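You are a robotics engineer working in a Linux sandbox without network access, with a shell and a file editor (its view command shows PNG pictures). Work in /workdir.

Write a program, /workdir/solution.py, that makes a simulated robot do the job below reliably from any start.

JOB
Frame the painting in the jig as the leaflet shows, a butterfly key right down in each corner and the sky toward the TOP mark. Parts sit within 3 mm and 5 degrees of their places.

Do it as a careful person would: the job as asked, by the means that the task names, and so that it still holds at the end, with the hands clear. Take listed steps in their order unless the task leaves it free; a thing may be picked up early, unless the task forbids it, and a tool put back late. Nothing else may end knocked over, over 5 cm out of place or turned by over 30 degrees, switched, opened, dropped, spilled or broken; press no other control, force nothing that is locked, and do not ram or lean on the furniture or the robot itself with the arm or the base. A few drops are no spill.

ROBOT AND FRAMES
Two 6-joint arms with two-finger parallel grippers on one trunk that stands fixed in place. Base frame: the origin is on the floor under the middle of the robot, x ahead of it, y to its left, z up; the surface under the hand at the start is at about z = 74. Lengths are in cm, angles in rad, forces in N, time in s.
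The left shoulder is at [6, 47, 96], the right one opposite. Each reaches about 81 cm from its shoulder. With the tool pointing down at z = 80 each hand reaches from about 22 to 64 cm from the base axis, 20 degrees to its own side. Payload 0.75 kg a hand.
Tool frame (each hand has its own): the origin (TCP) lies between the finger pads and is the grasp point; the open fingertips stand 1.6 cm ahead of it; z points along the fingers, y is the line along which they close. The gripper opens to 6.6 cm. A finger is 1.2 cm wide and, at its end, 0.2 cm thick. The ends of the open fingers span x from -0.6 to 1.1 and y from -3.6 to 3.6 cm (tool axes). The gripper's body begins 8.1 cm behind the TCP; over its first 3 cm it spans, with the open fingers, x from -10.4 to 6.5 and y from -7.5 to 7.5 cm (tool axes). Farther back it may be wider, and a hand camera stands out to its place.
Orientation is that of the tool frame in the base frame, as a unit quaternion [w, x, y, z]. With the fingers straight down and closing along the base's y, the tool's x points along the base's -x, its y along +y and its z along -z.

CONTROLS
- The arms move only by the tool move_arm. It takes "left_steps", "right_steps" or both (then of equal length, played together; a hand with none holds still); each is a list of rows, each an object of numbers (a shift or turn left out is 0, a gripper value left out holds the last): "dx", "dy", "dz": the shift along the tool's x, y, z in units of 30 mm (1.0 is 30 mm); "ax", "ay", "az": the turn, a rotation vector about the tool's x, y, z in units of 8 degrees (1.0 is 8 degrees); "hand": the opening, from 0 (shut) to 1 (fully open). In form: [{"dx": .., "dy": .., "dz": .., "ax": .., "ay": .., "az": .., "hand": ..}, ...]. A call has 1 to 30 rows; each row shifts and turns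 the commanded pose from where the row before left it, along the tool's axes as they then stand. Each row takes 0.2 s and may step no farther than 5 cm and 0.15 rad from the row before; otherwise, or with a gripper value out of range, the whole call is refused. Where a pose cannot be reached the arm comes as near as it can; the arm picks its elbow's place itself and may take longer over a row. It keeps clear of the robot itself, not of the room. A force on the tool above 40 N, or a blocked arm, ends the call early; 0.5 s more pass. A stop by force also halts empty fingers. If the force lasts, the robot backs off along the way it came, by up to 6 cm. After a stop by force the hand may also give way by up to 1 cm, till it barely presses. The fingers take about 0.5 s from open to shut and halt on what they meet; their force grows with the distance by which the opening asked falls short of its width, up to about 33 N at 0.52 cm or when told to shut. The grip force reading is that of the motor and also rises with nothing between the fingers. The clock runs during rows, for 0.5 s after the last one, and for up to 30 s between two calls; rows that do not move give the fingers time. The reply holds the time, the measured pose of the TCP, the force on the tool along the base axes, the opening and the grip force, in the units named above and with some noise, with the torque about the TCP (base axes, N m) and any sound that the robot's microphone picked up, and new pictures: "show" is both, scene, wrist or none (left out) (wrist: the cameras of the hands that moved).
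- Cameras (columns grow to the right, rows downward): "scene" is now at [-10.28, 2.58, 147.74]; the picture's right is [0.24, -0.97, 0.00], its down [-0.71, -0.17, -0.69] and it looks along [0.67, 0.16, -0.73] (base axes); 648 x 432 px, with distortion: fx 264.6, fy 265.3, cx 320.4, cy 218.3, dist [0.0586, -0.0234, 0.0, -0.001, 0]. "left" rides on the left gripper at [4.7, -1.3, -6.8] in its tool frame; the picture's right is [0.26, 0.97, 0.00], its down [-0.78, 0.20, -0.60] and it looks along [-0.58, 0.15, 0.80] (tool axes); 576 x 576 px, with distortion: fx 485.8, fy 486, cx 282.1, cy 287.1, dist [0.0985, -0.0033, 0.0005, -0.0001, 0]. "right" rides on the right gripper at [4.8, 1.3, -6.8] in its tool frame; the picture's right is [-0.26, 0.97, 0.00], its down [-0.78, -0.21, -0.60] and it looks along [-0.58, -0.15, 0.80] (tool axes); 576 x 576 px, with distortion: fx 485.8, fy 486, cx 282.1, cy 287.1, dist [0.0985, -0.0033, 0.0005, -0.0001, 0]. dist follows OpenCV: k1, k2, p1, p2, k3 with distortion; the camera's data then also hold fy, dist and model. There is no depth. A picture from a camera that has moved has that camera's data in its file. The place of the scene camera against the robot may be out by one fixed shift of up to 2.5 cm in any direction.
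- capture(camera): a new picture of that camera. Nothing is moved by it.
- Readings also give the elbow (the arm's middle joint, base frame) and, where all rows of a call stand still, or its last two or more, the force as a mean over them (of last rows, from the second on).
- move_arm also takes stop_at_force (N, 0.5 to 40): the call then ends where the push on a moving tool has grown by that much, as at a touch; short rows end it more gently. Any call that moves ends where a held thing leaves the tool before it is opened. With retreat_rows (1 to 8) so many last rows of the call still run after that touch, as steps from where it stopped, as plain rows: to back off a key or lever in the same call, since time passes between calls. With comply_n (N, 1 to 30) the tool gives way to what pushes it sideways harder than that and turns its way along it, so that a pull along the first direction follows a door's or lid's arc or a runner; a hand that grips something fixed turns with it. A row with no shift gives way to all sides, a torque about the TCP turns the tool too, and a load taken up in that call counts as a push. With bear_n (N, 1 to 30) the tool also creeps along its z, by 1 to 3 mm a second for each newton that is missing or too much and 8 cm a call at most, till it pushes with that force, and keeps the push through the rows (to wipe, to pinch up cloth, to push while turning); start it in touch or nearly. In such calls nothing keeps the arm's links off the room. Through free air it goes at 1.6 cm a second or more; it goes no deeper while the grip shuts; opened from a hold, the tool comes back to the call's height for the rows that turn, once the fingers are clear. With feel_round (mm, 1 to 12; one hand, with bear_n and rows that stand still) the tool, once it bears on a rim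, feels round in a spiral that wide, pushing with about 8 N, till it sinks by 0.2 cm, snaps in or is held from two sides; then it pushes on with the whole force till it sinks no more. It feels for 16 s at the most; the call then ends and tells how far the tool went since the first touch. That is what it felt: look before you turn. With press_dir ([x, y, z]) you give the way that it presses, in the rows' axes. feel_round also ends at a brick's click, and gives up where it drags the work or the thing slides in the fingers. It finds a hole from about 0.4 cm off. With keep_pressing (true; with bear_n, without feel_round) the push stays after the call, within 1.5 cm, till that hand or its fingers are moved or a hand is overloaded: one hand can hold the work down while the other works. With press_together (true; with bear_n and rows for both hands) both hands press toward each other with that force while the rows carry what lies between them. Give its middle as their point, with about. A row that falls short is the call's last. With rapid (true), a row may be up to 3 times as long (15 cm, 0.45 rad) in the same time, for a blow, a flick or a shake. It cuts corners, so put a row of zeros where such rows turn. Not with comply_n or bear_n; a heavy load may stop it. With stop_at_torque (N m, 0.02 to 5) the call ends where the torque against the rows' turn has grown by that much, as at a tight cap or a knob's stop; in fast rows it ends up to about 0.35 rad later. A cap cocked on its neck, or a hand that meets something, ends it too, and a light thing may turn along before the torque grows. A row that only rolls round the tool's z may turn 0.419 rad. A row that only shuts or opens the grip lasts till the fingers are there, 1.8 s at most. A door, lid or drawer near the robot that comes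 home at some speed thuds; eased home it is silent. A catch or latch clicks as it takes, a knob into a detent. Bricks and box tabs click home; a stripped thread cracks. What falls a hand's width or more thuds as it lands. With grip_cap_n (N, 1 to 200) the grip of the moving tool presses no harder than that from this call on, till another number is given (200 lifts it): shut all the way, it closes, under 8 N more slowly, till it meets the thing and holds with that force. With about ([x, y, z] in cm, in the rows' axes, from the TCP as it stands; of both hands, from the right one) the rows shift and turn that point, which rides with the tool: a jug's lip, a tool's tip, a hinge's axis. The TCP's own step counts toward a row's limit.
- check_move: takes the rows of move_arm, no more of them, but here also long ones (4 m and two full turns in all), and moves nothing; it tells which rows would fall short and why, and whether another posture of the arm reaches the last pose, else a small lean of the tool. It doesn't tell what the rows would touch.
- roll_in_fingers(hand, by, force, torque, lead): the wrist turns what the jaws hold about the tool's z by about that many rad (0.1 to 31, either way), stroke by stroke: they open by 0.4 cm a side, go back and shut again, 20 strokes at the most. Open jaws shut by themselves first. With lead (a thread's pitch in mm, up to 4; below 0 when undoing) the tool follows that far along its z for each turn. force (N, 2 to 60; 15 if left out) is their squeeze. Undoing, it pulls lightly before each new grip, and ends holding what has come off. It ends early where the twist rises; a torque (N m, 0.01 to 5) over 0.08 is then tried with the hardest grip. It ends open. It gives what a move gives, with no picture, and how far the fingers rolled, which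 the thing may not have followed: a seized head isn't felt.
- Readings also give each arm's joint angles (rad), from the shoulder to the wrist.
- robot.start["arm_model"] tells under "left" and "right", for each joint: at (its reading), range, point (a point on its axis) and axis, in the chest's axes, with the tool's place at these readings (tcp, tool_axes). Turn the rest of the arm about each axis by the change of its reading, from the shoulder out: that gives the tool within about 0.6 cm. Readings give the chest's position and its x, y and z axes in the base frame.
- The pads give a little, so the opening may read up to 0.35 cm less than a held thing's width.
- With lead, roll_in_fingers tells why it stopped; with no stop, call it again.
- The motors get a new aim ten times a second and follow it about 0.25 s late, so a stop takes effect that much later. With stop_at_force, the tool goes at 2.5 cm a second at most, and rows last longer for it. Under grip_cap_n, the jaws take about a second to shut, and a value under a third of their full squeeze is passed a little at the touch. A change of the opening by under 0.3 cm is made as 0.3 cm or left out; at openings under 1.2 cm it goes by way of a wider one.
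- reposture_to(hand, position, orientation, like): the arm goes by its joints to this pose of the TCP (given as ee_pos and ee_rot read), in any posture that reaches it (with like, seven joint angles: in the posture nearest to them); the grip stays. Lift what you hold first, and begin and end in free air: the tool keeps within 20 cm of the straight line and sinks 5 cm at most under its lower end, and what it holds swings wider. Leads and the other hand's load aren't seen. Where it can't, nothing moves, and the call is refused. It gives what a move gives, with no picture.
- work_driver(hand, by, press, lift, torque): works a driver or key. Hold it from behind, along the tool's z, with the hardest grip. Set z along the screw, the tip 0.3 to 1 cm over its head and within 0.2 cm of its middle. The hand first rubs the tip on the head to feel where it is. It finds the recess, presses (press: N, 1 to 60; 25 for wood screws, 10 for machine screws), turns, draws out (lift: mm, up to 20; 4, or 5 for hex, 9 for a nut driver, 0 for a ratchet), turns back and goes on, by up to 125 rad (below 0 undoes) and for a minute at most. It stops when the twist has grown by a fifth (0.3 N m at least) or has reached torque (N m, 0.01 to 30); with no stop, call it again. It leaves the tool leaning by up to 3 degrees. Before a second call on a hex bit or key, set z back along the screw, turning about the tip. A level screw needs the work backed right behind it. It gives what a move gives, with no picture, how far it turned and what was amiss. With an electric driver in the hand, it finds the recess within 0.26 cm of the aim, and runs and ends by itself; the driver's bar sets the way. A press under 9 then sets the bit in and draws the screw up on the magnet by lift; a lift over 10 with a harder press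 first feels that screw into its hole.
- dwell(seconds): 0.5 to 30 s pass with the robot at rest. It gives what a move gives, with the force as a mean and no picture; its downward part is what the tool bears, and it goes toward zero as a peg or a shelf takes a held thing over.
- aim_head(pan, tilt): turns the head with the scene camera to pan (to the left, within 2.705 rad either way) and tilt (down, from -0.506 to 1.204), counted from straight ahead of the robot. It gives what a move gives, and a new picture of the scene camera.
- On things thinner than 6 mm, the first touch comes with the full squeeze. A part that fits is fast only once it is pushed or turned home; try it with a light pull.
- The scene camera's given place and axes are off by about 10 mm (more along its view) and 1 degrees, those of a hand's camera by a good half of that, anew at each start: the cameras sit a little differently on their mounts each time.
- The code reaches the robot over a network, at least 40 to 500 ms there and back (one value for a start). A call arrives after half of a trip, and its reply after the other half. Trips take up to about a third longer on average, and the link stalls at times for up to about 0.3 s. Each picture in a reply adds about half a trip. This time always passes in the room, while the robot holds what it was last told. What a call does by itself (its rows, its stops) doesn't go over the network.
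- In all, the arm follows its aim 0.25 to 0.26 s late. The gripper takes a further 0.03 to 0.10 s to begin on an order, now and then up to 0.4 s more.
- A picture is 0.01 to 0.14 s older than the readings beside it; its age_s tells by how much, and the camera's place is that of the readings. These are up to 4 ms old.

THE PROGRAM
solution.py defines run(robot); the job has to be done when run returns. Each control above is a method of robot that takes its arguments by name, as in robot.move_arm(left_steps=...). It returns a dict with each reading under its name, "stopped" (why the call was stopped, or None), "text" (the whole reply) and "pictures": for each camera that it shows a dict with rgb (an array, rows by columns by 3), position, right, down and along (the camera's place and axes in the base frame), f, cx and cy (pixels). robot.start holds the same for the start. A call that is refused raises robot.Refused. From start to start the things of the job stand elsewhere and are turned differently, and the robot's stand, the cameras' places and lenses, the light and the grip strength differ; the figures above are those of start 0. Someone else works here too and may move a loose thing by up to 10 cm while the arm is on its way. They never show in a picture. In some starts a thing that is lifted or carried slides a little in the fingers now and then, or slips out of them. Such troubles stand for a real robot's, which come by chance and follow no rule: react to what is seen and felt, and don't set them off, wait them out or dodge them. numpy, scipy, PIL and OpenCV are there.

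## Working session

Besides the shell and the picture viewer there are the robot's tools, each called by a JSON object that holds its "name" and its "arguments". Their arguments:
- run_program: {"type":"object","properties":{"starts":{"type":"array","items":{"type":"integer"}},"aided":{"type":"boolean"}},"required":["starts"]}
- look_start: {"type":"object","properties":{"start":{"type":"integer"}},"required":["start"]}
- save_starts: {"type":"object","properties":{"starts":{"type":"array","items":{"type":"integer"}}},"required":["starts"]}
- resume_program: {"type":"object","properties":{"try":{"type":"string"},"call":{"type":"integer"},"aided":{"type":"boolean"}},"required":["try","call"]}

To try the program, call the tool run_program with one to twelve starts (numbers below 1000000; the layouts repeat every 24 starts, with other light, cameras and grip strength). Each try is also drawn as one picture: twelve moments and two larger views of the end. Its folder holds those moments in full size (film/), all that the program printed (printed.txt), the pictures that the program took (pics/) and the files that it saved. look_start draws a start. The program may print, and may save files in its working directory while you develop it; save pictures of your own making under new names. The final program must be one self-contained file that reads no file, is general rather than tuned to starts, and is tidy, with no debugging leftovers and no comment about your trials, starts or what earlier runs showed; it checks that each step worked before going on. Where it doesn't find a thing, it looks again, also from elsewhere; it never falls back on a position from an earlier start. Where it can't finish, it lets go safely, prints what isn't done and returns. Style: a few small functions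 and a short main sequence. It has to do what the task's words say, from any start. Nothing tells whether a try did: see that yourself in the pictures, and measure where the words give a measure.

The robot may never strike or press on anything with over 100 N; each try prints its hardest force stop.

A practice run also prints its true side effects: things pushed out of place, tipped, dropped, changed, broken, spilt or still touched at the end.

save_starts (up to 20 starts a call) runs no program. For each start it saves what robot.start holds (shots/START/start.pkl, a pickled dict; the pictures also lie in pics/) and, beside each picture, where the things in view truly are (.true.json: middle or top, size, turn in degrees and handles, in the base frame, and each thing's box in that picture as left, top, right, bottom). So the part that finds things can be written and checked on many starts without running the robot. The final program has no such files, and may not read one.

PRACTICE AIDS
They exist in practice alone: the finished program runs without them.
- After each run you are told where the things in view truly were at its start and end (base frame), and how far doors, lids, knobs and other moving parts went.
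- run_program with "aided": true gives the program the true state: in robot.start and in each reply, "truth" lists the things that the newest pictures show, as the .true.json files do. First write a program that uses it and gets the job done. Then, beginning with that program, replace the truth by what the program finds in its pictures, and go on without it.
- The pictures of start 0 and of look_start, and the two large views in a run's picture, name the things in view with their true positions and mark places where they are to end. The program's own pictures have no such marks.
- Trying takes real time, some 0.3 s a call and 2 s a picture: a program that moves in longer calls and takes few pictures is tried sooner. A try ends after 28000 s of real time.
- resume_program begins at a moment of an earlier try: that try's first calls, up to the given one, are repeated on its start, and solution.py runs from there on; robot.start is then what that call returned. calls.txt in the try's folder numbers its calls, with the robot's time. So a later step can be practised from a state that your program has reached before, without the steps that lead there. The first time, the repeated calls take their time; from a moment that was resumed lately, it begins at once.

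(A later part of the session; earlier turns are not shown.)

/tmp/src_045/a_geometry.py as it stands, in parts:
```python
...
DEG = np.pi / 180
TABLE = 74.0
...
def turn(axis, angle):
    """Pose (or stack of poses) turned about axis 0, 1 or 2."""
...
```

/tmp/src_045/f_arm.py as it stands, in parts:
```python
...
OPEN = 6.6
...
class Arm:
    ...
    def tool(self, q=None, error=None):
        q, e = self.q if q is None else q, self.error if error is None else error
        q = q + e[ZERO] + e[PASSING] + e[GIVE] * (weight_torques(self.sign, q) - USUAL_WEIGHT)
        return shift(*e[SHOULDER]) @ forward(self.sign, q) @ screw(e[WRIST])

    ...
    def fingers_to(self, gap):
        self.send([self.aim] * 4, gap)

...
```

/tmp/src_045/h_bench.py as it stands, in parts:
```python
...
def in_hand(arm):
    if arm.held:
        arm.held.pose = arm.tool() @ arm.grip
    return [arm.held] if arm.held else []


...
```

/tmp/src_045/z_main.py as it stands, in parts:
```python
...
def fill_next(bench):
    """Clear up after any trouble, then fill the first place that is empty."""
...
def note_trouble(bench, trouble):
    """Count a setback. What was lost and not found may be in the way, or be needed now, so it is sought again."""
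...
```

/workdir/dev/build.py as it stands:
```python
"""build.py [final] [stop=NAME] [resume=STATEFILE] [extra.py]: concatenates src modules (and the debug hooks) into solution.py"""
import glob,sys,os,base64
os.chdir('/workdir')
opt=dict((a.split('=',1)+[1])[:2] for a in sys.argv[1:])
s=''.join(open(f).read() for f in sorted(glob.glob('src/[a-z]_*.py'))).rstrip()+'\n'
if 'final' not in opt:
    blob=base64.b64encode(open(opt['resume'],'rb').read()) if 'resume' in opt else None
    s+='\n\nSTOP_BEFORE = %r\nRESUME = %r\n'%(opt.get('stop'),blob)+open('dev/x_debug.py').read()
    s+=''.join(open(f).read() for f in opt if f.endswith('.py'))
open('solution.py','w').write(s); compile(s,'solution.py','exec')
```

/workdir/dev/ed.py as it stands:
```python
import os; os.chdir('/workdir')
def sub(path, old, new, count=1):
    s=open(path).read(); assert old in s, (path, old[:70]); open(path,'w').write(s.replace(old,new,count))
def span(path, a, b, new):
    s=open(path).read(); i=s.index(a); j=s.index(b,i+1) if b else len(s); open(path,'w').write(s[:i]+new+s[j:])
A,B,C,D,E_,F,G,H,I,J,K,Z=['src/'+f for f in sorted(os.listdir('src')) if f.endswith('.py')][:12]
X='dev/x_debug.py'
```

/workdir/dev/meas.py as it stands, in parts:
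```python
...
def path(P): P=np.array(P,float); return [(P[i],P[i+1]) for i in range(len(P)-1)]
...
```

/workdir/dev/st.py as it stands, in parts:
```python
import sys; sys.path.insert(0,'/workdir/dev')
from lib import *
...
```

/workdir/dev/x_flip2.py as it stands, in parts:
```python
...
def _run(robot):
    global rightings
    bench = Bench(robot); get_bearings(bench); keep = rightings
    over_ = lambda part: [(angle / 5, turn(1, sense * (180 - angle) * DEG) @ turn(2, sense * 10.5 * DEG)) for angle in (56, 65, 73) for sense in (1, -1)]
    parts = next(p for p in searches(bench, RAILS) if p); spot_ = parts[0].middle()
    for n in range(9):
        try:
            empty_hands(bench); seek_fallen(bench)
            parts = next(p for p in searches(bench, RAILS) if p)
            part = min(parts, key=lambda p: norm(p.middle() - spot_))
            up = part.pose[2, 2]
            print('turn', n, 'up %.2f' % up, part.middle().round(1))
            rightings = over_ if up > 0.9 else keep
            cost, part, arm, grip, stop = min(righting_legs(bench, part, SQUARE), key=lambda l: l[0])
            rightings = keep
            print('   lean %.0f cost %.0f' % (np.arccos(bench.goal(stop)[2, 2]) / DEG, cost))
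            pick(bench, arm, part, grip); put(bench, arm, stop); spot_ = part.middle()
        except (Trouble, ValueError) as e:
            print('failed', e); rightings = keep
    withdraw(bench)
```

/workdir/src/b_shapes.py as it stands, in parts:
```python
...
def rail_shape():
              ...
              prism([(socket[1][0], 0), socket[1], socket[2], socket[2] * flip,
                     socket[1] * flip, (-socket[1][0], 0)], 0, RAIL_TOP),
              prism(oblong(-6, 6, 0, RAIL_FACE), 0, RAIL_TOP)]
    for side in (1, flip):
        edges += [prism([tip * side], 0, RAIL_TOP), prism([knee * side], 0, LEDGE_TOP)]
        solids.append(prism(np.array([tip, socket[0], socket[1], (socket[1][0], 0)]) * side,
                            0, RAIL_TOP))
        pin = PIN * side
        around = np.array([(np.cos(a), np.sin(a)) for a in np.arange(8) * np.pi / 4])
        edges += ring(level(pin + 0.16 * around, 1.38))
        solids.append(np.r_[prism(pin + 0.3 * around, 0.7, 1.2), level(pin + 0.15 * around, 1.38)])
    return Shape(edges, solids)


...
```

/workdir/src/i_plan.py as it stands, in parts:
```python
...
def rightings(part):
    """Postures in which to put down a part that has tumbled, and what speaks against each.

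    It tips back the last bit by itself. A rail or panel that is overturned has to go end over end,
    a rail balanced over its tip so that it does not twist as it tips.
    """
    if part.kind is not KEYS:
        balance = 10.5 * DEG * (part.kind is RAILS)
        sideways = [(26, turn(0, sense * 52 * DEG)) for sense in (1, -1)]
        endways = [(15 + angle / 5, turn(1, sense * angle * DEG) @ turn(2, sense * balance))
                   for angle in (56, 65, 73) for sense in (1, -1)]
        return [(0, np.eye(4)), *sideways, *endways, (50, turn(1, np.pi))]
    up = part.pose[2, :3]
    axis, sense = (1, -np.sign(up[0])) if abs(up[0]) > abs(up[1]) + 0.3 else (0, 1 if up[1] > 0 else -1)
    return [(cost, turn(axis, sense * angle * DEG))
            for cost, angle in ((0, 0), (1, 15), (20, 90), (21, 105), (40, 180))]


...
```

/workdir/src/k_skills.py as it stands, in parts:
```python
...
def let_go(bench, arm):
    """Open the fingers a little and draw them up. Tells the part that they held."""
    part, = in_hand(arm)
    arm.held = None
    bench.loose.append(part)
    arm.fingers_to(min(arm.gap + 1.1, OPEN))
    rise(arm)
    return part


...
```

View /workdir/runs/046_start175/film.png

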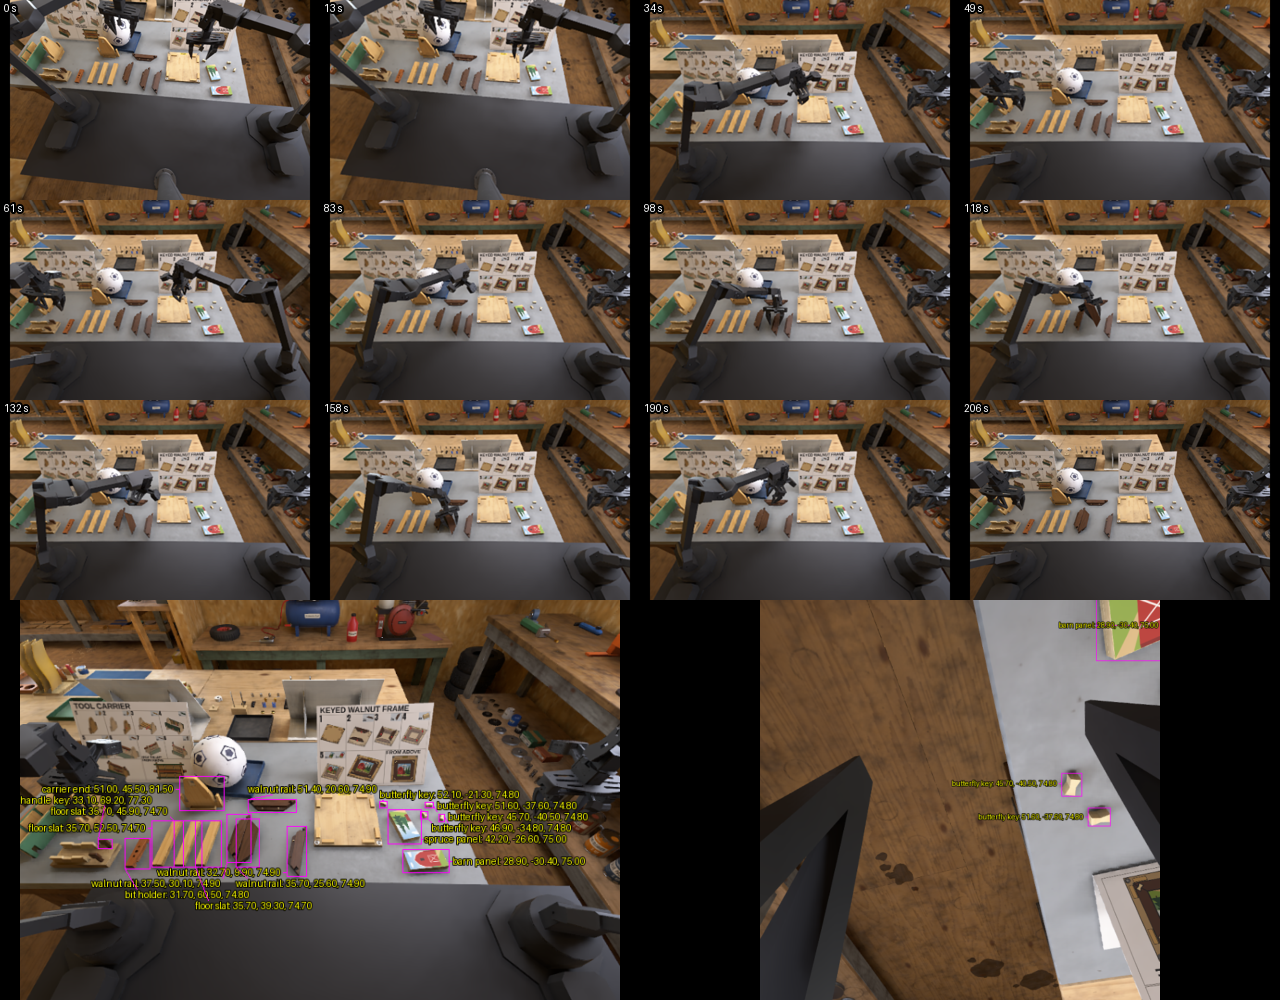

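```bash
cd /workdir; cat > /tmp/e1.py <<'EOF'
import sys; sys.path.insert(0,'/workdir/dev')
from ed import *
sub(I,'''        endways = [(15 + angle / 5, turn(1, sense * angle * DEG) @ turn(2, sense * balance))
                   for angle in (56, 65, 73) for sense in (1, -1)]
''','''        endways = [(cost, turn(1, sense * angle * DEG) @ turn(2, sense * balance))
                   for cost, angle in ((25, 56), (27, 65), (42, 73)) for sense in (1, -1)]
''')
sub(K,'''    """Open the fingers a little and draw them up. Tells the part that they held."""
    part, = in_hand(arm)
    arm.held = None
    bench.loose.append(part)
    arm.fingers_to(min(arm.gap + 1.1, OPEN))
''','''    """Open the fingers, only a little where they are low, and draw them up. Tells the part that they held."""
    part, = in_hand(arm)
    arm.held = None
    bench.loose.append(part)
    arm.fingers_to(min(arm.gap + 1.1, OPEN) if arm.tool()[2, 3] < TABLE + 8 else OPEN)
''')
sub('dev/x_flip2.py',"keep = rightings\n","keep = rightings\n    for _ in range(8):\n        try:\n            if len(bench.fitted) < 3: fill_next(bench)\n        except Trouble as e: note_trouble(bench, e)\n")
sub('dev/x_flip2.py',"[(angle / 5, turn","[(angle / 5 + 15 * (angle > 70), turn")
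sub('dev/x_flip2.py',"range(9)","range(8)")
EOF
python3 /tmp/e1.py; python3 dev/build.py dev/x_flip2.py
```

```text
(no output)
```

{"name": "run_program", "arguments": {"starts": [175,170,168]}}

```text
start 175: the program ran to its end; ended at 876 s after 342 calls; force stops 0; side effects: none; picture: runs/047_start175/film.png
truly, at the start (base frame, cm): walnut rail middle [32.7, 9.9, 74.9], turned -5.0 degrees; butterfly key middle [52.1, -21.3, 74.8], turned -116.0 degrees; walnut rail middle [34.2, 18.1, 74.9], turned -4.0 degrees; butterfly key middle [46.9, -34.8, 74.8], turned -160.0 degrees; walnut rail middle [37.5, 30.1, 74.9], turned -3.0 degrees; butterfly key middle [51.6, -37.6, 74.8], turned -91.0 degrees; walnut rail middle [51.4, 20.6, 74.9], turned 89.0 degrees; butterfly key middle [45.7, -40.5, 74.8], turned -23.0 degrees; barn panel middle [28.9, -30.4, 75.0], turned 7.0 degrees; spruce panel middle [42.2, -26.6, 75.0], turned 104.0 degrees; floor slat middle [35.7, 39.3, 74.7], turned -1.0 degrees; carrier end middle [51.0, 45.5, 81.5], turned -180.0 degrees; floor slat middle [35.7, 45.9, 74.7], turned 1.0 degrees; soccer ball middle [65.1, 40.4, 84.2], turned -107.0 degrees; frame leaflet middle [71.6, -17.6, 87.3], turned -88.0 degrees; floor slat middle [35.7, 52.5, 74.7], turned 0.0 degrees
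truly, at the end (base frame, cm): walnut rail middle [52.2, -7.0, 76.1], turned 90.0 degrees; butterfly key middle [52.1, -21.3, 74.8], turned -116.0 degrees; walnut rail middle [38.5, 20.0, 74.9], turned -22.0 degrees; butterfly key middle [46.9, -34.8, 74.8], turned -160.0 degrees; walnut rail middle [45.2, -0.2, 76.1], turned -180.0 degrees; butterfly key middle [51.6, -37.6, 74.8], turned -91.0 degrees; walnut rail middle [38.3, -7.2, 76.1], turned -90.0 degrees; butterfly key middle [45.7, -40.5, 74.8], turned -23.0 degrees; barn panel middle [28.9, -30.4, 75.0], turned 7.0 degrees; spruce panel middle [42.2, -26.6, 75.0], turned 104.0 degrees; floor slat middle [35.7, 52.5, 74.7], turned 0.0 degrees; floor slat middle [35.7, 45.9, 74.7], turned 1.0 degrees; bit holder middle [31.7, 60.5, 74.8], turned 0.0 degrees; floor slat middle [35.7, 39.3, 74.7], turned -1.0 degrees; handle key middle [33.1, 69.2, 77.3], turned 0.0 degrees; carrier end middle [51.0, 45.5, 81.5], turned -180.0 degrees
At the top rail: the rail is not where it was
At the top rail: the top rail does not sit right
turn 0 up 1.00 [38.  20.2 74.9]
   lean 115 cost 16
turn 1 up -1.00 [39.2 20.  74.9]
   lean 65 cost 30
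turn 2 up 1.00 [35.3 16.2 74.9]
   lean 115 cost 16
turn 3 up -1.00 [41.  14.2 74.9]
   lean 65 cost 30
turn 4 up -1.00 [44.5 10.6 74.9]
   lean 65 cost 31
turn 5 up 1.00 [42.  16.6 74.9]
   lean 115 cost 16
turn 6 up -0.98 [40.1  4.3 76.2]
   lean 56 cost 28
failed the right hand cannot reach there
turn 7 up -0.95 [39.8  4.5 76.4]
   lean 65 cost 34

start 170: the program ran to its end; ended at 748 s after 317 calls; force stops 0; side effects: none; picture: runs/047_start170/film.png
truly, at the start (base frame, cm): walnut rail middle [34.4, 13.8, 74.9], turned 10.0 degrees; butterfly key middle [48.4, -22.1, 74.8], turned -46.0 degrees; walnut rail middle [40.2, 22.4, 74.9], turned -5.0 degrees; butterfly key middle [52.6, -17.3, 74.8], turned 32.0 degrees; walnut rail middle [39.9, 33.9, 74.9], turned -10.0 degrees; butterfly key middle [59.7, -29.1, 74.8], turned -69.0 degrees; walnut rail middle [59.2, 23.3, 74.9], turned 100.0 degrees; butterfly key middle [53.6, -39.0, 74.8], turned 116.0 degrees; barn panel middle [46.3, -30.6, 75.0], turned 95.0 degrees; spruce panel middle [33.0, -1.3, 75.0], turned -5.0 degrees; floor slat middle [40.7, 44.3, 74.7], turned -1.0 degrees; carrier end middle [56.0, 50.5, 81.5], turned -180.0 degrees; floor slat middle [40.7, 50.9, 74.7], turned 1.0 degrees; floor slat middle [40.7, 57.5, 74.7], turned 0.0 degrees; soccer ball middle [83.0, 36.5, 84.2], turned -86.0 degrees
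truly, at the end (base frame, cm): walnut rail middle [43.2, -2.0, 76.1], turned -90.0 degrees; butterfly key middle [48.4, -22.1, 74.8], turned -46.0 degrees; walnut rail middle [50.2, 4.8, 76.1], turned 180.0 degrees; butterfly key middle [52.6, -17.3, 74.8], turned 32.0 degrees; walnut rail middle [57.2, -2.1, 76.1], turned 90.0 degrees; butterfly key middle [59.7, -29.1, 74.8], turned -69.0 degrees; walnut rail middle [42.0, 21.1, 74.9], turned -158.0 degrees; butterfly key middle [53.6, -39.0, 74.8], turned 116.0 degrees; barn panel middle [46.3, -30.6, 75.0], turned 95.0 degrees; spruce panel middle [33.0, -1.3, 75.0], turned -5.0 degrees; floor slat middle [40.7, 50.9, 74.7], turned 1.0 degrees; floor slat middle [40.7, 44.3, 74.7], turned -1.0 degrees; floor slat middle [40.7, 57.5, 74.7], turned 0.0 degrees; bit holder middle [36.7, 65.5, 74.8], turned 0.0 degrees; handle key middle [38.1, 74.2, 77.3], turned 0.0 degrees; carrier end middle [56.0, 50.5, 81.5], turned -180.0 degrees
turn 0 up 1.00 [56.4 23.  74.9]
   lean 115 cost 16
turn 1 up 1.00 [50.4 28.7 74.9]
   lean 115 cost 16
turn 2 up -1.00 [44.9 22.9 74.9]
   lean 65 cost 30
turn 3 up 1.00 [36.9 31.8 74.9]
   lean 115 cost 21
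turn 4 up -1.00 [38.4 24.7 74.9]
   lean 65 cost 30
turn 5 up 1.00 [33.2 18.2 74.9]
   lean 115 cost 17
turn 6 up -1.00 [46.6 23.3 74.9]
   lean 65 cost 30
turn 7 up 1.00 [45.7 22.3 74.9]
   lean 115 cost 16

start 168: the program ran to its end; ended at 400 s after 147 calls; force stops 0; side effects: none; picture: runs/047_start168/film.png
truly, at the start (base frame, cm): walnut rail middle [42.6, 14.7, 74.9], turned 0.0 degrees; butterfly key middle [67.1, -17.8, 74.8], turned -158.0 degrees; walnut rail middle [45.8, 22.2, 74.9], turned 8.0 degrees; butterfly key middle [67.2, -22.9, 74.8], turned -89.0 degrees; walnut rail middle [43.6, 33.9, 74.9], turned 155.0 degrees; butterfly key middle [62.4, -32.1, 74.8], turned -107.0 degrees; walnut rail middle [62.1, 29.5, 74.9], turned -85.0 degrees; butterfly key middle [51.7, -38.0, 74.8], turned -20.0 degrees; barn panel middle [43.3, -30.9, 75.0], turned -162.0 degrees; spruce panel middle [49.5, -17.6, 75.0], turned -101.0 degrees; floor slat middle [45.7, 44.3, 74.7], turned -1.0 degrees; floor slat middle [45.7, 50.9, 74.7], turned 1.0 degrees; carrier end middle [61.0, 50.5, 81.5], turned -180.0 degrees; floor slat middle [45.7, 57.5, 74.7], turned 0.0 degrees; soccer ball middle [81.6, 41.2, 84.2], turned -104.0 degrees
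truly, at the end (base frame, cm): walnut rail middle [55.2, 4.9, 76.1], turned 180.0 degrees; butterfly key middle [67.1, -17.8, 74.8], turned -158.0 degrees; walnut rail middle [62.2, -2.0, 76.1], turned 90.0 degrees; butterfly key middle [67.2, -22.9, 74.8], turned -89.0 degrees; walnut rail middle [48.2, -1.9, 76.1], turned -90.0 degrees; butterfly key middle [62.4, -32.1, 74.8], turned -107.0 degrees; walnut rail middle [62.1, 29.5, 74.9], turned -85.0 degrees; butterfly key middle [51.7, -38.0, 74.8], turned -20.0 degrees; barn panel middle [43.3, -30.9, 75.0], turned -162.0 degrees; spruce panel middle [49.5, -17.6, 75.0], turned -101.0 degrees; floor slat middle [45.7, 50.9, 74.7], turned 1.0 degrees; floor slat middle [45.7, 44.3, 74.7], turned -1.0 degrees; floor slat middle [45.7, 57.5, 74.7], turned 0.0 degrees; bit holder middle [41.7, 65.5, 74.8], turned 0.0 degrees; handle key middle [43.1, 74.2, 77.3], turned 0.0 degrees; carrier end middle [61.0, 50.5, 81.5], turned -180.0 degrees
turn 0 up 1.00 [60.2 29.2 74.9]
failed min() iterable argument is empty
turn 1 up 1.00 [60.2 29.2 74.9]
failed min() iterable argument is empty
turn 2 up 1.00 [60.2 29.2 74.9]
failed min() iterable argument is empty
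turn 3 up 1.00 [60.2 29.2 74.9]
failed min() iterable argument is empty
turn 4 up 1.00 [60.2 29.2 74.9]
failed min() iterable argument is empty
turn 5 up 1.00 [60.2 29.2 74.9]
failed min() iterable argument is empty
turn 6 up 1.00 [60.2 29.2 74.9]
failed min() iterable argument is empty
turn 7 up 1.00 [60.2 29.2 74.9]
failed min() iterable argument is empty
```

```bash
cd /workdir; cp -r src /tmp/src_048; python3 dev/build.py final; awk 'length>120' solution.py; wc solution.py; python3 -c "import solution"; sed -n 1,60p solution.py
```

```text
  2468  15137 118080 solution.py
"""Frame a two-panel painting in a jig: four mitred rails, four butterfly keys, two panels.

Lengths are in cm and angles in rad. A pose is a 4 x 4 matrix in the base frame.
"""
import copy
import itertools
from collections import Counter, namedtuple

import cv2
import numpy as np
from numpy.linalg import inv, norm
from scipy.spatial import ConvexHull
from scipy.spatial.transform import Rotation

DEG = np.pi / 180
TABLE = 74.0
RANDOM = np.random.default_rng(1)


# ---------------------------------------------------------------- poses

def shift(x=0.0, y=0.0, z=0.0):
    pose = np.eye(4)
    pose[:3, 3] = x, y, z
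    return pose


def turn(axis, angle):
    """Pose (or stack of poses) turned about axis 0, 1 or 2."""
    angle = np.asarray(angle, float)
    pose = np.broadcast_to(np.eye(4), angle.shape + (4, 4)).copy()
    i, j = (axis + 1) % 3, (axis + 2) % 3
    pose[..., i, i] = pose[..., j, j] = np.cos(angle)
    pose[..., j, i], pose[..., i, j] = np.sin(angle), -np.sin(angle)
    return pose


def planar(x, y, z, yaw):
    return shift(x, y, z) @ turn(2, yaw)


def yaw_of(pose):
    return np.arctan2(pose[1, 0], pose[0, 0])


def wrap(angle, period=2 * np.pi):
    return (angle + period / 2) % period - period / 2


def carry(pose, points):
    """Points taken from a pose's frame into its parent's."""
    return np.asarray(points, float) @ pose[:3, :3].T + pose[:3, 3]


def screw(twist, centre=np.zeros(3)):
    """The motion that shifts `centre` by twist[:3] and turns about it by twist[3:]."""
    pose = np.eye(4)
    pose[:3, :3] = Rotation.from_rotvec(twist[3:]).as_matrix()
    pose[:3, 3] = twist[:3] + centre - pose[:3, :3] @ centre
    return pose
```

{"name": "run_program", "arguments": {"starts": [180,181,182,183,184,185,186,187,188,189,190,191]}}

```text
start 180: the program ran to its end; ended at 1336 s after 641 calls; force stops 0; side effects: none; picture: runs/048_start180/film.png
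truly, at the start (base frame, cm): walnut rail middle [30.1, 24.8, 74.9], turned 8.0 degrees; butterfly key middle [57.7, -1.5, 74.8], turned 54.0 degrees; walnut rail middle [29.5, 35.1, 74.9], turned 14.0 degrees; butterfly key middle [48.6, -18.4, 74.8], turned -109.0 degrees; walnut rail middle [36.3, 47.4, 74.9], turned 5.0 degrees; butterfly key middle [52.7, -6.9, 74.8], turned 71.0 degrees; walnut rail middle [49.0, 31.3, 74.9], turned -124.0 degrees; butterfly key middle [51.7, -26.0, 74.8], turned 60.0 degrees; barn panel middle [32.5, -25.0, 75.0], turned -44.0 degrees; spruce panel middle [34.6, -12.6, 75.0], turned -102.0 degrees; floor slat middle [30.7, 54.3, 74.7], turned -1.0 degrees; carrier end middle [46.0, 60.5, 81.5], turned -180.0 degrees; floor slat middle [30.7, 60.9, 74.7], turned 1.0 degrees; soccer ball middle [68.8, 47.4, 84.2], turned -95.0 degrees; floor slat middle [30.7, 67.5, 74.7], turned 0.0 degrees; blue bench tray middle [70.2, 46.2, 75.1], turned -87.0 degrees
truly, at the end (base frame, cm): walnut rail middle [47.1, 8.1, 76.1], turned 90.0 degrees; butterfly key middle [32.6, 15.7, 76.6], turned 45.0 degrees; walnut rail middle [40.2, 15.0, 76.1], turned -180.0 degrees; butterfly key middle [47.8, 15.7, 76.6], turned -45.0 degrees; walnut rail middle [40.3, 1.1, 76.1], turned 0.0 degrees; butterfly key middle [47.8, 0.5, 76.6], turned 47.0 degrees; walnut rail middle [33.2, 8.1, 76.1], turned -90.0 degrees; butterfly key middle [32.6, 0.5, 76.6], turned -45.0 degrees; barn panel middle [40.2, 11.2, 77.0], turned -90.0 degrees; spruce panel middle [40.2, 5.1, 77.0], turned -90.0 degrees; floor slat middle [30.7, 54.3, 74.7], turned -1.0 degrees; floor slat middle [30.7, 60.9, 74.7], turned 1.0 degrees; carrier end middle [46.0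, 60.5, 81.5], turned -180.0 degrees; floor slat middle [30.7, 67.5, 74.7], turned 0.0 degrees; bit holder middle [26.7, 75.5, 74.8], turned 0.0 degrees; handle key middle [28.1, 84.2, 77.3], turned 0.0 degrees
At the top right key: the key does not go in
At the bottom left key: the key slipped out
At the spruce panel: the spruce panel does not sit right

start 181: the program ran to its end; ended at 941 s after 449 calls; force stops 0; side effects: none; picture: runs/048_start181/film.png
truly, at the start (base frame, cm): walnut rail middle [38.0, 14.4, 74.9], turned 5.0 degrees; butterfly key middle [54.5, -17.6, 74.8], turned -126.0 degrees; walnut rail middle [38.2, 23.8, 74.9], turned 16.0 degrees; butterfly key middle [63.6, -20.4, 74.8], turned -22.0 degrees; walnut rail middle [36.3, 35.4, 74.9], turned -2.0 degrees; butterfly key middle [61.4, -27.0, 74.8], turned -21.0 degrees; walnut rail middle [54.9, 25.0, 74.9], turned -71.0 degrees; butterfly key middle [55.0, -32.4, 74.8], turned 28.0 degrees; barn panel middle [45.6, -34.5, 75.0], turned 110.0 degrees; spruce panel middle [33.8, -16.1, 75.0], turned -163.0 degrees; floor slat middle [40.7, 44.3, 74.7], turned -1.0 degrees; carrier end middle [56.0, 50.5, 81.5], turned -180.0 degrees; floor slat middle [40.7, 50.9, 74.7], turned 1.0 degrees; floor slat middle [40.7, 57.5, 74.7], turned 0.0 degrees; soccer ball middle [74.3, 44.9, 84.2], turned -118.0 degrees; bit holder middle [36.7, 65.5, 74.8], turned 0.0 degrees
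truly, at the end (base frame, cm): walnut rail middle [50.2, -8.9, 76.1], turned 0.0 degrees; butterfly key middle [57.9, 5.7, 76.6], turned -45.0 degrees; walnut rail middle [57.2, -1.9, 76.1], turned 90.0 degrees; butterfly key middle [42.7, 5.7, 76.6], turned 44.0 degrees; walnut rail middle [50.3, 5.0, 76.1], turned -180.0 degrees; butterfly key middle [57.8, -9.5, 76.6], turned 46.0 degrees; walnut rail middle [43.3, -1.9, 76.1], turned -90.0 degrees; butterfly key middle [42.6, -9.5, 76.6], turned -47.0 degrees; barn panel middle [50.3, 1.2, 77.0], turned -90.0 degrees; spruce panel middle [50.2, -5.0, 77.0], turned -90.0 degrees; floor slat middle [40.7, 50.9, 74.7], turned 1.0 degrees; floor slat middle [40.7, 44.3, 74.7], turned -1.0 degrees; floor slat middle [40.7, 57.5, 74.7], turned 0.0 degrees; bit holder middle [36.7, 65.5, 74.8], turned 0.0 degrees; handle key middle [38.1, 74.2, 77.3], turned 0.0 degrees; carrier end middle [56.0, 50.5, 81.5], turned -180.0 degrees

start 182: the program ran to its end; ended at 1239 s after 597 calls; force stops 0; side effects: none; picture: runs/048_start182/film.png
truly, at the start (base frame, cm): walnut rail middle [35.5, 19.2, 74.9], turned 141.0 degrees; butterfly key middle [66.0, -14.8, 74.8], turned 116.0 degrees; walnut rail middle [41.4, 37.1, 74.9], turned 3.0 degrees; butterfly key middle [64.1, -20.9, 74.8], turned 80.0 degrees; walnut rail middle [41.7, 30.5, 74.9], turned -1.0 degrees; butterfly key middle [56.5, -19.0, 74.8], turned 151.0 degrees; walnut rail middle [56.0, 16.7, 74.9], turned -142.0 degrees; butterfly key middle [76.5, -36.4, 74.8], turned -33.0 degrees; barn panel middle [49.0, -31.9, 75.0], turned -100.0 degrees; spruce panel middle [41.0, -21.6, 75.0], turned -69.0 degrees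; floor slat middle [40.7, 44.3, 74.7], turned -1.0 degrees; carrier end middle [56.0, 50.5, 81.5], turned -180.0 degrees; floor slat middle [40.7, 50.9, 74.7], turned 1.0 degrees; floor slat middle [40.7, 57.5, 74.7], turned 0.0 degrees; bit holder middle [36.7, 65.5, 74.8], turned 0.0 degrees; soccer ball middle [78.5, 43.6, 84.2], turned -136.0 degrees
truly, at the end (base frame, cm): walnut rail middle [43.2, -1.9, 76.1], turned -90.0 degrees; butterfly key middle [42.6, -9.5, 76.6], turned 133.0 degrees; walnut rail middle [50.2, -9.0, 76.1], turned 0.0 degrees; butterfly key middle [57.8, 5.6, 76.6], turned 135.0 degrees; walnut rail middle [50.2, 5.0, 76.1], turned 180.0 degrees; walnut rail middle [57.2, -2.0, 76.1], turned 90.0 degrees; butterfly key middle [42.6, 5.7, 76.6], turned 44.0 degrees; barn panel middle [50.3, 1.0, 77.0], turned -90.0 degrees; spruce panel middle [50.2, -5.0, 77.0], turned -91.0 degrees; floor slat middle [40.7, 50.9, 74.7], turned 1.0 degrees; floor slat middle [40.7, 44.3, 74.7], turned -1.0 degrees; floor slat middle [40.7, 57.5, 74.7], turned 0.0 degrees; bit holder middle [36.7, 65.5, 74.8], turned 0.0 degrees; handle key middle [38.1, 74.2, 77.3], turned 0.0 degrees; carrier end middle [56.0, 50.5, 81.5], turned -180.0 degrees; slotted stand middle [35.7, 80.6, 74.9], turned -90.0 degrees
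At the bottom left key: the key is not where it was

start 183: the program ran to its end; ended at 1089 s after 488 calls; force stops 0; side effects: none; picture: runs/048_start183/film.png
truly, at the start (base frame, cm): walnut rail middle [33.8, 18.5, 74.9], turned -1.0 degrees; butterfly key middle [54.1, -15.0, 74.8], turned 127.0 degrees; walnut rail middle [34.4, 26.9, 74.9], turned -9.0 degrees; butterfly key middle [51.8, -22.9, 74.8], turned 166.0 degrees; walnut rail middle [42.7, 35.0, 74.9], turned -179.0 degrees; butterfly key middle [60.1, -25.6, 74.8], turned 66.0 degrees; walnut rail middle [35.6, 42.8, 74.9], turned -4.0 degrees; butterfly key middle [65.8, -23.9, 74.8], turned 168.0 degrees; barn panel middle [37.0, -27.1, 75.0], turned 49.0 degrees; spruce panel middle [38.4, -14.4, 75.0], turned -94.0 degrees; floor slat middle [35.7, 49.3, 74.7], turned -1.0 degrees; carrier end middle [51.0, 55.5, 81.5], turned -180.0 degrees; floor slat middle [35.7, 55.9, 74.7], turned 1.0 degrees; floor slat middle [35.7, 62.5, 74.7], turned 0.0 degrees; soccer ball middle [65.9, 51.0, 84.2], turned -112.0 degrees; bit holder middle [31.7, 70.5, 74.8], turned 0.0 degrees
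truly, at the end (base frame, cm): walnut rail middle [52.1, 3.1, 76.1], turned 90.0 degrees; walnut rail middle [38.2, 3.1, 76.1], turned -90.0 degrees; walnut rail middle [45.2, 10.0, 76.1], turned 180.0 degrees; butterfly key middle [37.5, -4.5, 76.6], turned -46.0 degrees; walnut rail middle [45.1, -3.8, 76.1], turned 0.0 degrees; butterfly key middle [37.6, 10.7, 76.6], turned -135.0 degrees; barn panel middle [45.2, 6.2, 77.0], turned -90.0 degrees; spruce panel middle [45.1, 0.1, 77.0], turned -90.0 degrees; floor slat middle [35.7, 49.3, 74.7], turned -1.0 degrees; floor slat middle [35.7, 55.9, 74.7], turned 1.0 degrees; floor slat middle [35.7, 62.5, 74.7], turned 0.0 degrees; carrier end middle [51.0, 55.5, 81.5], turned -180.0 degrees; bit holder middle [31.7, 70.5, 74.8], turned 0.0 degrees; handle key middle [33.1, 79.2, 77.3], turned 0.0 degrees; soccer ball middle [65.9, 51.0, 84.2], turned -112.0 degrees; slotted stand middle [30.7, 85.6, 74.9], turned -90.0 degrees
At the top left key: the key is not where it was

start 184: the program ran to its end; ended at 1057 s after 493 calls; force stops 0; side effects: none; picture: runs/048_start184/film.png
truly, at the start (base frame, cm): walnut rail middle [28.0, -0.4, 74.9], turned 110.0 degrees; butterfly key middle [52.0, -18.8, 74.8], turned -58.0 degrees; walnut rail middle [39.6, 18.0, 74.9], turned 12.0 degrees; butterfly key middle [58.5, -26.0, 74.8], turned -66.0 degrees; walnut rail middle [36.6, 32.5, 74.9], turned -174.0 degrees; butterfly key middle [53.8, -29.5, 74.8], turned -68.0 degrees; walnut rail middle [56.7, 24.6, 74.9], turned -102.0 degrees; butterfly key middle [54.6, -36.2, 74.8], turned 172.0 degrees; barn panel middle [32.5, -31.5, 75.0], turned 82.0 degrees; spruce panel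 middle [35.3, -20.2, 75.0], turned 109.0 degrees; floor slat middle [35.7, 44.3, 74.7], turned -1.0 degrees
truly, at the end (base frame, cm): walnut rail middle [52.1, -2.0, 76.1], turned 90.0 degrees; butterfly key middle [37.6, -9.6, 76.6], turned -45.0 degrees; walnut rail middle [45.2, 4.9, 76.1], turned -180.0 degrees; butterfly key middle [37.6, 5.5, 76.6], turned 45.0 degrees; walnut rail middle [38.2, -2.1, 76.1], turned -90.0 degrees; butterfly key middle [52.8, -9.6, 76.6], turned -135.0 degrees; walnut rail middle [45.2, -9.0, 76.1], turned 0.0 degrees; butterfly key middle [52.8, 5.6, 76.6], turned -43.0 degrees; barn panel middle [45.2, 1.0, 77.0], turned -89.0 degrees; spruce panel middle [45.2, -5.0, 77.0], turned -90.0 degrees; floor slat middle [35.7, 50.9, 74.7], turned 1.0 degrees; floor slat middle [35.7, 44.3, 74.7], turned -1.0 degrees; floor slat middle [35.7, 57.5, 74.7], turned 0.0 degrees; bit holder middle [31.7, 65.5, 74.8], turned 0.0 degrees; carrier end middle [51.0, 50.5, 81.5], turned -180.0 degrees; handle key middle [33.1, 74.2, 77.3], turned 0.0 degrees
truly, parts that move: third grey pliers jaw turns from 0 (shut) to 28 (open) degrees: 13.8 at the start, 13.8 to 13.8 on the way, 13.8 at the end
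At the spruce panel: the spruce panel does not sit right

start 185: the program ran to its end; ended at 1731 s after 852 calls; force stops 0; side effects: none; picture: runs/048_start185/film.png
truly, at the start (base frame, cm): walnut rail middle [33.1, 20.0, 74.9], turned -7.0 degrees; butterfly key middle [51.1, -11.5, 74.8], turned -134.0 degrees; walnut rail middle [36.5, 27.7, 74.9], turned 0.0 degrees; butterfly key middle [56.7, -17.1, 74.8], turned -103.0 degrees; walnut rail middle [44.9, 38.9, 74.9], turned -5.0 degrees; butterfly key middle [50.3, -18.1, 74.8], turned 110.0 degrees; walnut rail middle [53.9, 23.9, 74.9], turned 86.0 degrees; barn panel middle [50.9, -27.6, 75.0], turned 107.0 degrees; spruce panel middle [37.4, -14.9, 75.0], turned -83.0 degrees; floor slat middle [35.7, 49.3, 74.7], turned -1.0 degrees; floor slat middle [35.7, 55.9, 74.7], turned 1.0 degrees; carrier end middle [51.0, 55.5, 81.5], turned -180.0 degrees; floor slat middle [35.7, 62.5, 74.7], turned 0.0 degrees; frame leaflet middle [76.5, -1.2, 87.3], turned -92.0 degrees
truly, at the end (base frame, cm): walnut rail middle [45.1, 10.0, 76.1], turned 180.0 degrees; butterfly key middle [37.5, -4.6, 76.6], turned 135.0 degrees; walnut rail middle [52.0, 3.0, 76.1], turned 91.0 degrees; butterfly key middle [52.7, 10.6, 76.6], turned -45.0 degrees; walnut rail middle [45.1, -3.9, 76.1], turned 0.0 degrees; butterfly key middle [52.7, -4.5, 76.6], turned 44.0 degrees; walnut rail middle [38.2, 3.0, 76.1], turned -90.0 degrees; butterfly key middle [37.5, 10.6, 76.6], turned -134.0 degrees; barn panel middle [45.0, 6.0, 77.0], turned -90.0 degrees; spruce panel middle [45.1, 0.0, 77.0], turned -90.0 degrees; floor slat middle [35.7, 49.3, 74.7], turned -1.0 degrees;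 floor slat middle [35.7, 55.9, 74.7], turned 1.0 degrees; floor slat middle [35.7, 62.5, 74.7], turned 0.0 degrees; bit holder middle [31.7, 70.5, 74.8], turned 0.0 degrees; carrier end middle [51.0, 55.5, 81.5], turned -180.0 degrees; handle key middle [33.1, 79.2, 77.3], turned 0.0 degrees
At the right rail: the rail does not go in
At the right rail: the rail does not go in
At the right rail: the rail does not go in
At the right rail: the rail slipped out
At the bottom left key: the key is not where it was
At the barn panel: the barn panel slipped out

start 186: the program ran to its end; ended at 1163 s after 545 calls; force stops 0; side effects: none; picture: runs/048_start186/film.png
truly, at the start (base frame, cm): walnut rail middle [33.3, -2.8, 74.9], turned -90.0 degrees; butterfly key middle [67.5, -11.0, 74.8], turned 88.0 degrees; walnut rail middle [50.6, 25.1, 74.9], turned -151.0 degrees; butterfly key middle [47.2, -19.2, 74.8], turned 78.0 degrees; walnut rail middle [43.5, 38.3, 74.9], turned 0.0 degrees; butterfly key middle [41.2, -38.4, 74.8], turned -139.0 degrees; walnut rail middle [58.0, 13.7, 74.9], turned 173.0 degrees; butterfly key middle [59.5, -38.7, 74.8], turned -27.0 degrees; barn panel middle [52.3, -28.3, 75.0], turned 90.0 degrees; spruce panel middle [35.0, -18.5, 75.0], turned 92.0 degrees; floor slat middle [40.7, 44.3, 74.7], turned -1.0 degrees; floor slat middle [40.7, 50.9, 74.7], turned 1.0 degrees; carrier end middle [56.0, 50.5, 81.5], turned -180.0 degrees
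truly, at the end (base frame, cm): walnut rail middle [43.2, -1.9, 76.1], turned -90.0 degrees; butterfly key middle [42.6, 5.6, 76.6], turned -135.0 degrees; walnut rail middle [57.1, -2.0, 76.1], turned 90.0 degrees; walnut rail middle [50.1, -9.0, 76.1], turned 0.0 degrees; butterfly key middle [42.5, -9.5, 76.6], turned -48.0 degrees; walnut rail middle [50.2, 5.0, 76.1], turned -180.0 degrees; barn panel middle [50.2, 1.1, 77.0], turned -90.0 degrees; spruce panel middle [50.2, -5.0, 77.0], turned -91.0 degrees; floor slat middle [40.7, 50.9, 74.7], turned 1.0 degrees; floor slat middle [40.7, 44.3, 74.7], turned -1.0 degrees; floor slat middle [40.7, 57.5, 74.7], turned 0.0 degrees; bit holder middle [36.7, 65.5, 74.8], turned 0.0 degrees; handle key middle [38.1, 74.2, 77.3], turned 0.0 degrees; carrier end middle [56.0, 50.5, 81.5], turned -180.0 degrees; slotted stand middle [35.7, 80.6, 74.9], turned -90.0 degrees; carrier divider middle [33.3, 83.0, 76.4], turned 0.0 degrees
truly, parts that move: third grey pliers jaw turns from 0 (shut) to 28 (open) degrees: 13.1 at the start, 13.1 to 13.1 on the way, 13.1 at the end
At the bottom left key: the right hand cannot reach there

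start 187: the program ran to its end; ended at 1471 s after 612 calls; force stops 0; side effects: none; picture: runs/048_start187/film.png
truly, at the start (base frame, cm): walnut rail middle [34.7, -0.3, 74.9], turned -93.0 degrees; butterfly key middle [63.6, -16.8, 74.8], turned 103.0 degrees; walnut rail middle [37.0, 21.6, 74.9], turned 5.0 degrees; butterfly key middle [61.3, -25.8, 74.8], turned -78.0 degrees; walnut rail middle [40.2, 33.9, 74.9], turned -169.0 degrees; butterfly key middle [53.6, -32.6, 74.8], turned -63.0 degrees; walnut rail middle [57.9, 21.6, 74.9], turned -90.0 degrees; butterfly key middle [68.4, -28.1, 74.8], turned 106.0 degrees; barn panel middle [38.7, -35.9, 75.0], turned 59.0 degrees; spruce panel middle [42.2, -22.7, 75.0], turned 178.0 degrees; floor slat middle [40.7, 44.3, 74.7], turned -1.0 degrees; floor slat middle [40.7, 50.9, 74.7], turned 1.0 degrees; carrier end middle [56.0, 50.5, 81.5], turned -180.0 degrees; floor slat middle [40.7, 57.5, 74.7], turned 0.0 degrees
truly, at the end (base frame, cm): walnut rail middle [43.2, -2.0, 76.1], turned -90.0 degrees; butterfly key middle [42.6, 5.5, 76.6], turned -135.0 degrees; walnut rail middle [57.1, -2.1, 76.1], turned 90.0 degrees; walnut rail middle [50.2, 4.9, 76.1], turned 180.0 degrees; walnut rail middle [50.1, -9.0, 76.1], turned 0.0 degrees; butterfly key middle [42.6, -9.6, 76.6], turned 135.0 degrees; barn panel middle [50.2, 0.9, 77.0], turned -90.0 degrees; spruce panel middle [50.2, -5.0, 77.0], turned -91.0 degrees; floor slat middle [40.7, 50.9, 74.7], turned 1.0 degrees; floor slat middle [40.7, 44.3, 74.7], turned -1.0 degrees; floor slat middle [40.7, 57.5, 74.7], turned 0.0 degrees; bit holder middle [36.7, 65.5, 74.8], turned 0.0 degrees; handle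 key middle [38.1, 74.2, 77.3], turned 0.0 degrees; carrier end middle [56.0, 50.5, 81.5], turned -180.0 degrees; slotted stand middle [35.7, 80.6, 74.9], turned -90.0 degrees; carrier divider middle [33.3, 83.0, 76.4], turned 0.0 degrees
At the bottom rail: the rail slipped out
At the right rail: the rail is not where it was
At the top right key: the right hand cannot reach there

start 188: the program ran to its end; ended at 1498 s after 594 calls; force stops 0; side effects: none; picture: runs/048_start188/film.png
truly, at the start (base frame, cm): walnut rail middle [42.4, 13.6, 74.9], turned -3.0 degrees; butterfly key middle [52.6, -17.4, 74.8], turned 116.0 degrees; walnut rail middle [40.6, 25.8, 74.9], turned 39.0 degrees; butterfly key middle [68.5, -15.7, 74.8], turned -135.0 degrees; walnut rail middle [40.2, 38.0, 74.9], turned 178.0 degrees; butterfly key middle [68.5, -20.9, 74.8], turned -15.0 degrees; walnut rail middle [56.9, 26.7, 74.9], turned -90.0 degrees; barn panel middle [35.3, -35.4, 75.0], turned -111.0 degrees; spruce panel middle [43.4, -21.0, 75.0], turned 116.0 degrees; floor slat middle [40.7, 44.3, 74.7], turned -1.0 degrees
truly, at the end (base frame, cm): walnut rail middle [43.2, -2.0, 76.1], turned -90.0 degrees; walnut rail middle [57.2, -2.0, 76.1], turned 90.0 degrees; walnut rail middle [50.2, -9.0, 76.1], turned 0.0 degrees; walnut rail middle [50.2, 4.9, 76.1], turned 180.0 degrees; butterfly key middle [81.5, -38.6, 74.8], turned 160.0 degrees; barn panel middle [35.3, -35.4, 75.0], turned -111.0 degrees; spruce panel middle [43.4, -21.0, 75.0], turned 116.0 degrees; floor slat middle [40.7, 50.9, 74.7], turned 1.0 degrees; floor slat middle [40.7, 44.3, 74.7], turned -1.0 degrees; floor slat middle [40.7, 57.5, 74.7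], turned 0.0 degrees; bit holder middle [36.7, 65.5, 74.8], turned 0.0 degrees; handle key middle [38.1, 74.2, 77.3], turned 0.0 degrees; carrier end middle [56.0, 50.5, 81.5], turned -180.0 degrees; slotted stand middle [35.7, 80.6, 74.9], turned -90.0 degrees; carrier divider middle [33.3, 83.0, 76.4], turned 0.0 degrees; carrier divider middle [38.1, 83.0, 76.4], turned 0.0 degrees
At the right rail: the rail slipped out
At the top left key: the key is not where it was
At the bottom left key: no key is to be had
At the bottom left key: no key is to be had
At the bottom left key: no key is to be had
Not done: bottom left key, barn panel, spruce panel

start 189: the program ran to its end; ended at 978 s after 485 calls; force stops 0; side effects: none; picture: runs/048_start189/film.png
truly, at the start (base frame, cm): walnut rail middle [47.1, 14.6, 74.9], turned -6.0 degrees; butterfly key middle [53.6, -19.6, 74.8], turned 80.0 degrees; walnut rail middle [39.5, 26.7, 74.9], turned -14.0 degrees; butterfly key middle [57.4, -22.1, 74.8], turned 133.0 degrees; walnut rail middle [42.0, 36.1, 74.9], turned -4.0 degrees; butterfly key middle [50.5, -25.0, 74.8], turned -62.0 degrees; walnut rail middle [60.1, 29.9, 74.9], turned -112.0 degrees; barn panel middle [35.0, -33.5, 75.0], turned 136.0 degrees; spruce panel middle [37.9, -16.6, 75.0], turned -118.0 degrees; floor slat middle [40.7, 44.3, 74.7], turned -1.0 degrees; carrier end middle [56.0, 50.5, 81.5], turned -180.0 degrees; floor slat middle [40.7, 50.9, 74.7], turned 1.0 degrees; floor slat middle [40.7, 57.5, 74.7], turned 0.0 degrees; bit holder middle [36.7, 65.5, 74.8], turned 0.0 degrees; soccer ball middle [79.1, 42.2, 84.2], turned -104.0 degrees; handle key middle [38.1, 74.2, 77.3], turned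 0.0 degrees
truly, at the end (base frame, cm): walnut rail middle [43.3, -1.9, 76.1], turned -90.0 degrees; butterfly key middle [57.7, -9.5, 76.6], turned 45.0 degrees; walnut rail middle [57.2, -1.9, 76.1], turned 90.0 degrees; butterfly key middle [42.7, 5.7, 76.6], turned -136.0 degrees; walnut rail middle [50.1, -8.9, 76.1], turned 0.0 degrees; butterfly key middle [57.8, 5.7, 76.6], turned 135.0 degrees; walnut rail middle [50.2, 5.0, 76.1], turned -180.0 degrees; butterfly key middle [42.6, -9.5, 76.6], turned 133.0 degrees; barn panel middle [50.3, 1.2, 77.0], turned -90.0 degrees; spruce panel middle [50.2, -4.9, 77.0], turned -90.0 degrees; floor slat middle [40.7, 50.9, 74.7], turned 1.0 degrees; floor slat middle [40.7, 44.3, 74.7], turned -1.0 degrees; floor slat middle [40.7, 57.5, 74.7], turned 0.0 degrees; bit holder middle [36.7, 65.5, 74.8], turned 0.0 degrees; handle key middle [38.1, 74.2, 77.3], turned 0.0 degrees; carrier end middle [56.0, 50.5, 81.5], turned -180.0 degrees
At the top right key: the key is not where it was

start 190: the program ran to its end; ended at 1437 s after 625 calls; force stops 0; side effects: none; picture: runs/048_start190/film.png
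truly, at the start (base frame, cm): walnut rail middle [59.3, 28.1, 74.9], turned -92.0 degrees; butterfly key middle [56.7, -17.8, 74.8], turned 80.0 degrees; walnut rail middle [34.1, 19.4, 74.9], turned -31.0 degrees; butterfly key middle [54.2, -26.4, 74.8], turned 142.0 degrees; walnut rail middle [33.1, 32.2, 74.9], turned 8.0 degrees; butterfly key middle [45.2, -23.6, 74.8], turned 177.0 degrees; walnut rail middle [50.2, 22.0, 74.9], turned -97.0 degrees; butterfly key middle [48.7, -39.9, 74.8], turned -104.0 degrees; barn panel middle [64.1, -31.7, 75.0], turned -179.0 degrees; spruce panel middle [37.0, -22.1, 75.0], turned -4.0 degrees; floor slat middle [35.7, 44.3, 74.7], turned -1.0 degrees; carrier end middle [51.0, 50.5, 81.5], turned -180.0 degrees; floor slat middle [35.7, 50.9, 74.7], turned 1.0 degrees; floor slat middle [35.7, 57.5, 74.7], turned 0.0 degrees; soccer ball middle [74.0, 43.0, 84.2], turned -128.0 degrees
truly, at the end (base frame, cm): walnut rail middle [45.2, -9.0, 76.1], turned 0.0 degrees; butterfly key middle [37.6, -9.7, 76.6], turned -45.0 degrees; walnut rail middle [52.1, -2.1, 76.1], turned 91.0 degrees; butterfly key middle [52.8, -9.7, 76.6], turned 45.0 degrees; walnut rail middle [45.1, 4.8, 76.1], turned -180.0 degrees; butterfly key middle [37.5, 5.4, 76.6], turned 45.0 degrees; walnut rail middle [38.2, -2.1, 76.1], turned -90.0 degrees; butterfly key middle [52.7, 5.5, 76.6], turned -45.0 degrees; barn panel middle [45.1, 1.0, 77.0], turned -90.0 degrees; spruce panel middle [45.1, -5.1, 77.0], turned -90.0 degrees; floor slat middle [35.7, 50.9, 74.7], turned 1.0 degrees; floor slat middle [35.7, 44.3, 74.7], turned -1.0 degrees; floor slat middle [35.7, 57.5, 74.7], turned 0.0 degrees; bit holder middle [31.7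, 65.5, 74.8], turned 0.0 degrees; carrier end middle [51.0, 50.5, 81.5], turned -180.0 degrees; handle key middle [33.1, 74.2, 77.3], turned 0.0 degrees
At the top right key: the key slipped out
At the bottom left key: the key slipped out

start 191: the program ran to its end; ended at 2412 s after 978 calls; force stops 0; side effects: none; picture: runs/048_start191/film.png
truly, at the start (base frame, cm): walnut rail middle [43.1, 14.4, 74.9], turned 172.0 degrees; butterfly key middle [65.1, -19.2, 74.8], turned -92.0 degrees; walnut rail middle [49.7, 22.5, 74.9], turned -5.0 degrees; butterfly key middle [69.2, -24.4, 74.8], turned 152.0 degrees; walnut rail middle [46.0, 30.6, 74.9], turned 1.0 degrees; butterfly key middle [63.9, -34.6, 74.8], turned -36.0 degrees; walnut rail middle [66.9, 25.1, 74.9], turned -91.0 degrees; butterfly key middle [57.4, -30.8, 74.8], turned 87.0 degrees; barn panel middle [39.6, -29.5, 75.0], turned -27.0 degrees; spruce panel middle [37.7, -5.9, 75.0], turned 171.0 degrees; floor slat middle [45.7, 44.3, 74.7], turned -1.0 degrees; floor slat middle [45.7, 50.9, 74.7], turned 1.0 degrees; carrier end middle [61.0, 50.5, 81.5], turned -180.0 degrees; floor slat middle [45.7, 57.5, 74.7], turned 0.0 degrees
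truly, at the end (base frame, cm): walnut rail middle [62.1, -1.9, 76.1], turned 90.0 degrees; walnut rail middle [48.2, -1.9, 76.1], turned -90.0 degrees; walnut rail middle [55.1, -8.9, 76.1], turned 0.0 degrees; walnut rail middle [55.1, 5.0, 76.1], turned -180.0 degrees; barn panel middle [55.1, 1.2, 77.0], turned -90.0 degrees; spruce panel middle [55.1, -4.9, 77.0], turned -90.0 degrees; floor slat middle [45.7, 50.9, 74.7], turned 1.0 degrees; floor slat middle [45.7, 44.3, 74.7], turned -1.0 degrees; floor slat middle [45.7, 57.5, 74.7], turned 0.0 degrees; bit holder middle [41.7, 65.5, 74.8], turned 0.0 degrees; handle key middle [43.1, 74.2, 77.3], turned 0.0 degrees; carrier end middle [61.0, 50.5, 81.5], turned -180.0 degrees; slotted stand middle [40.7, 80.6, 74.9], turned -90.0 degrees; carrier divider middle [38.3, 83.0, 76.4], turned 0.0 degrees
At the left rail: the left hand cannot reach there
At the left rail: something is in the way of the rail
At the left rail: something is in the way of the rail
At the left rail: something is in the way of the rail
At the left rail: something is in the way of the rail
At the top right key: the key cannot be lined up
At the top left key: the key slipped out
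At the spruce panel: the spruce panel does not sit right
At the spruce panel: no spruce panel is to be had
At the spruce panel: no spruce panel is to be had
Not done: spruce panel
```

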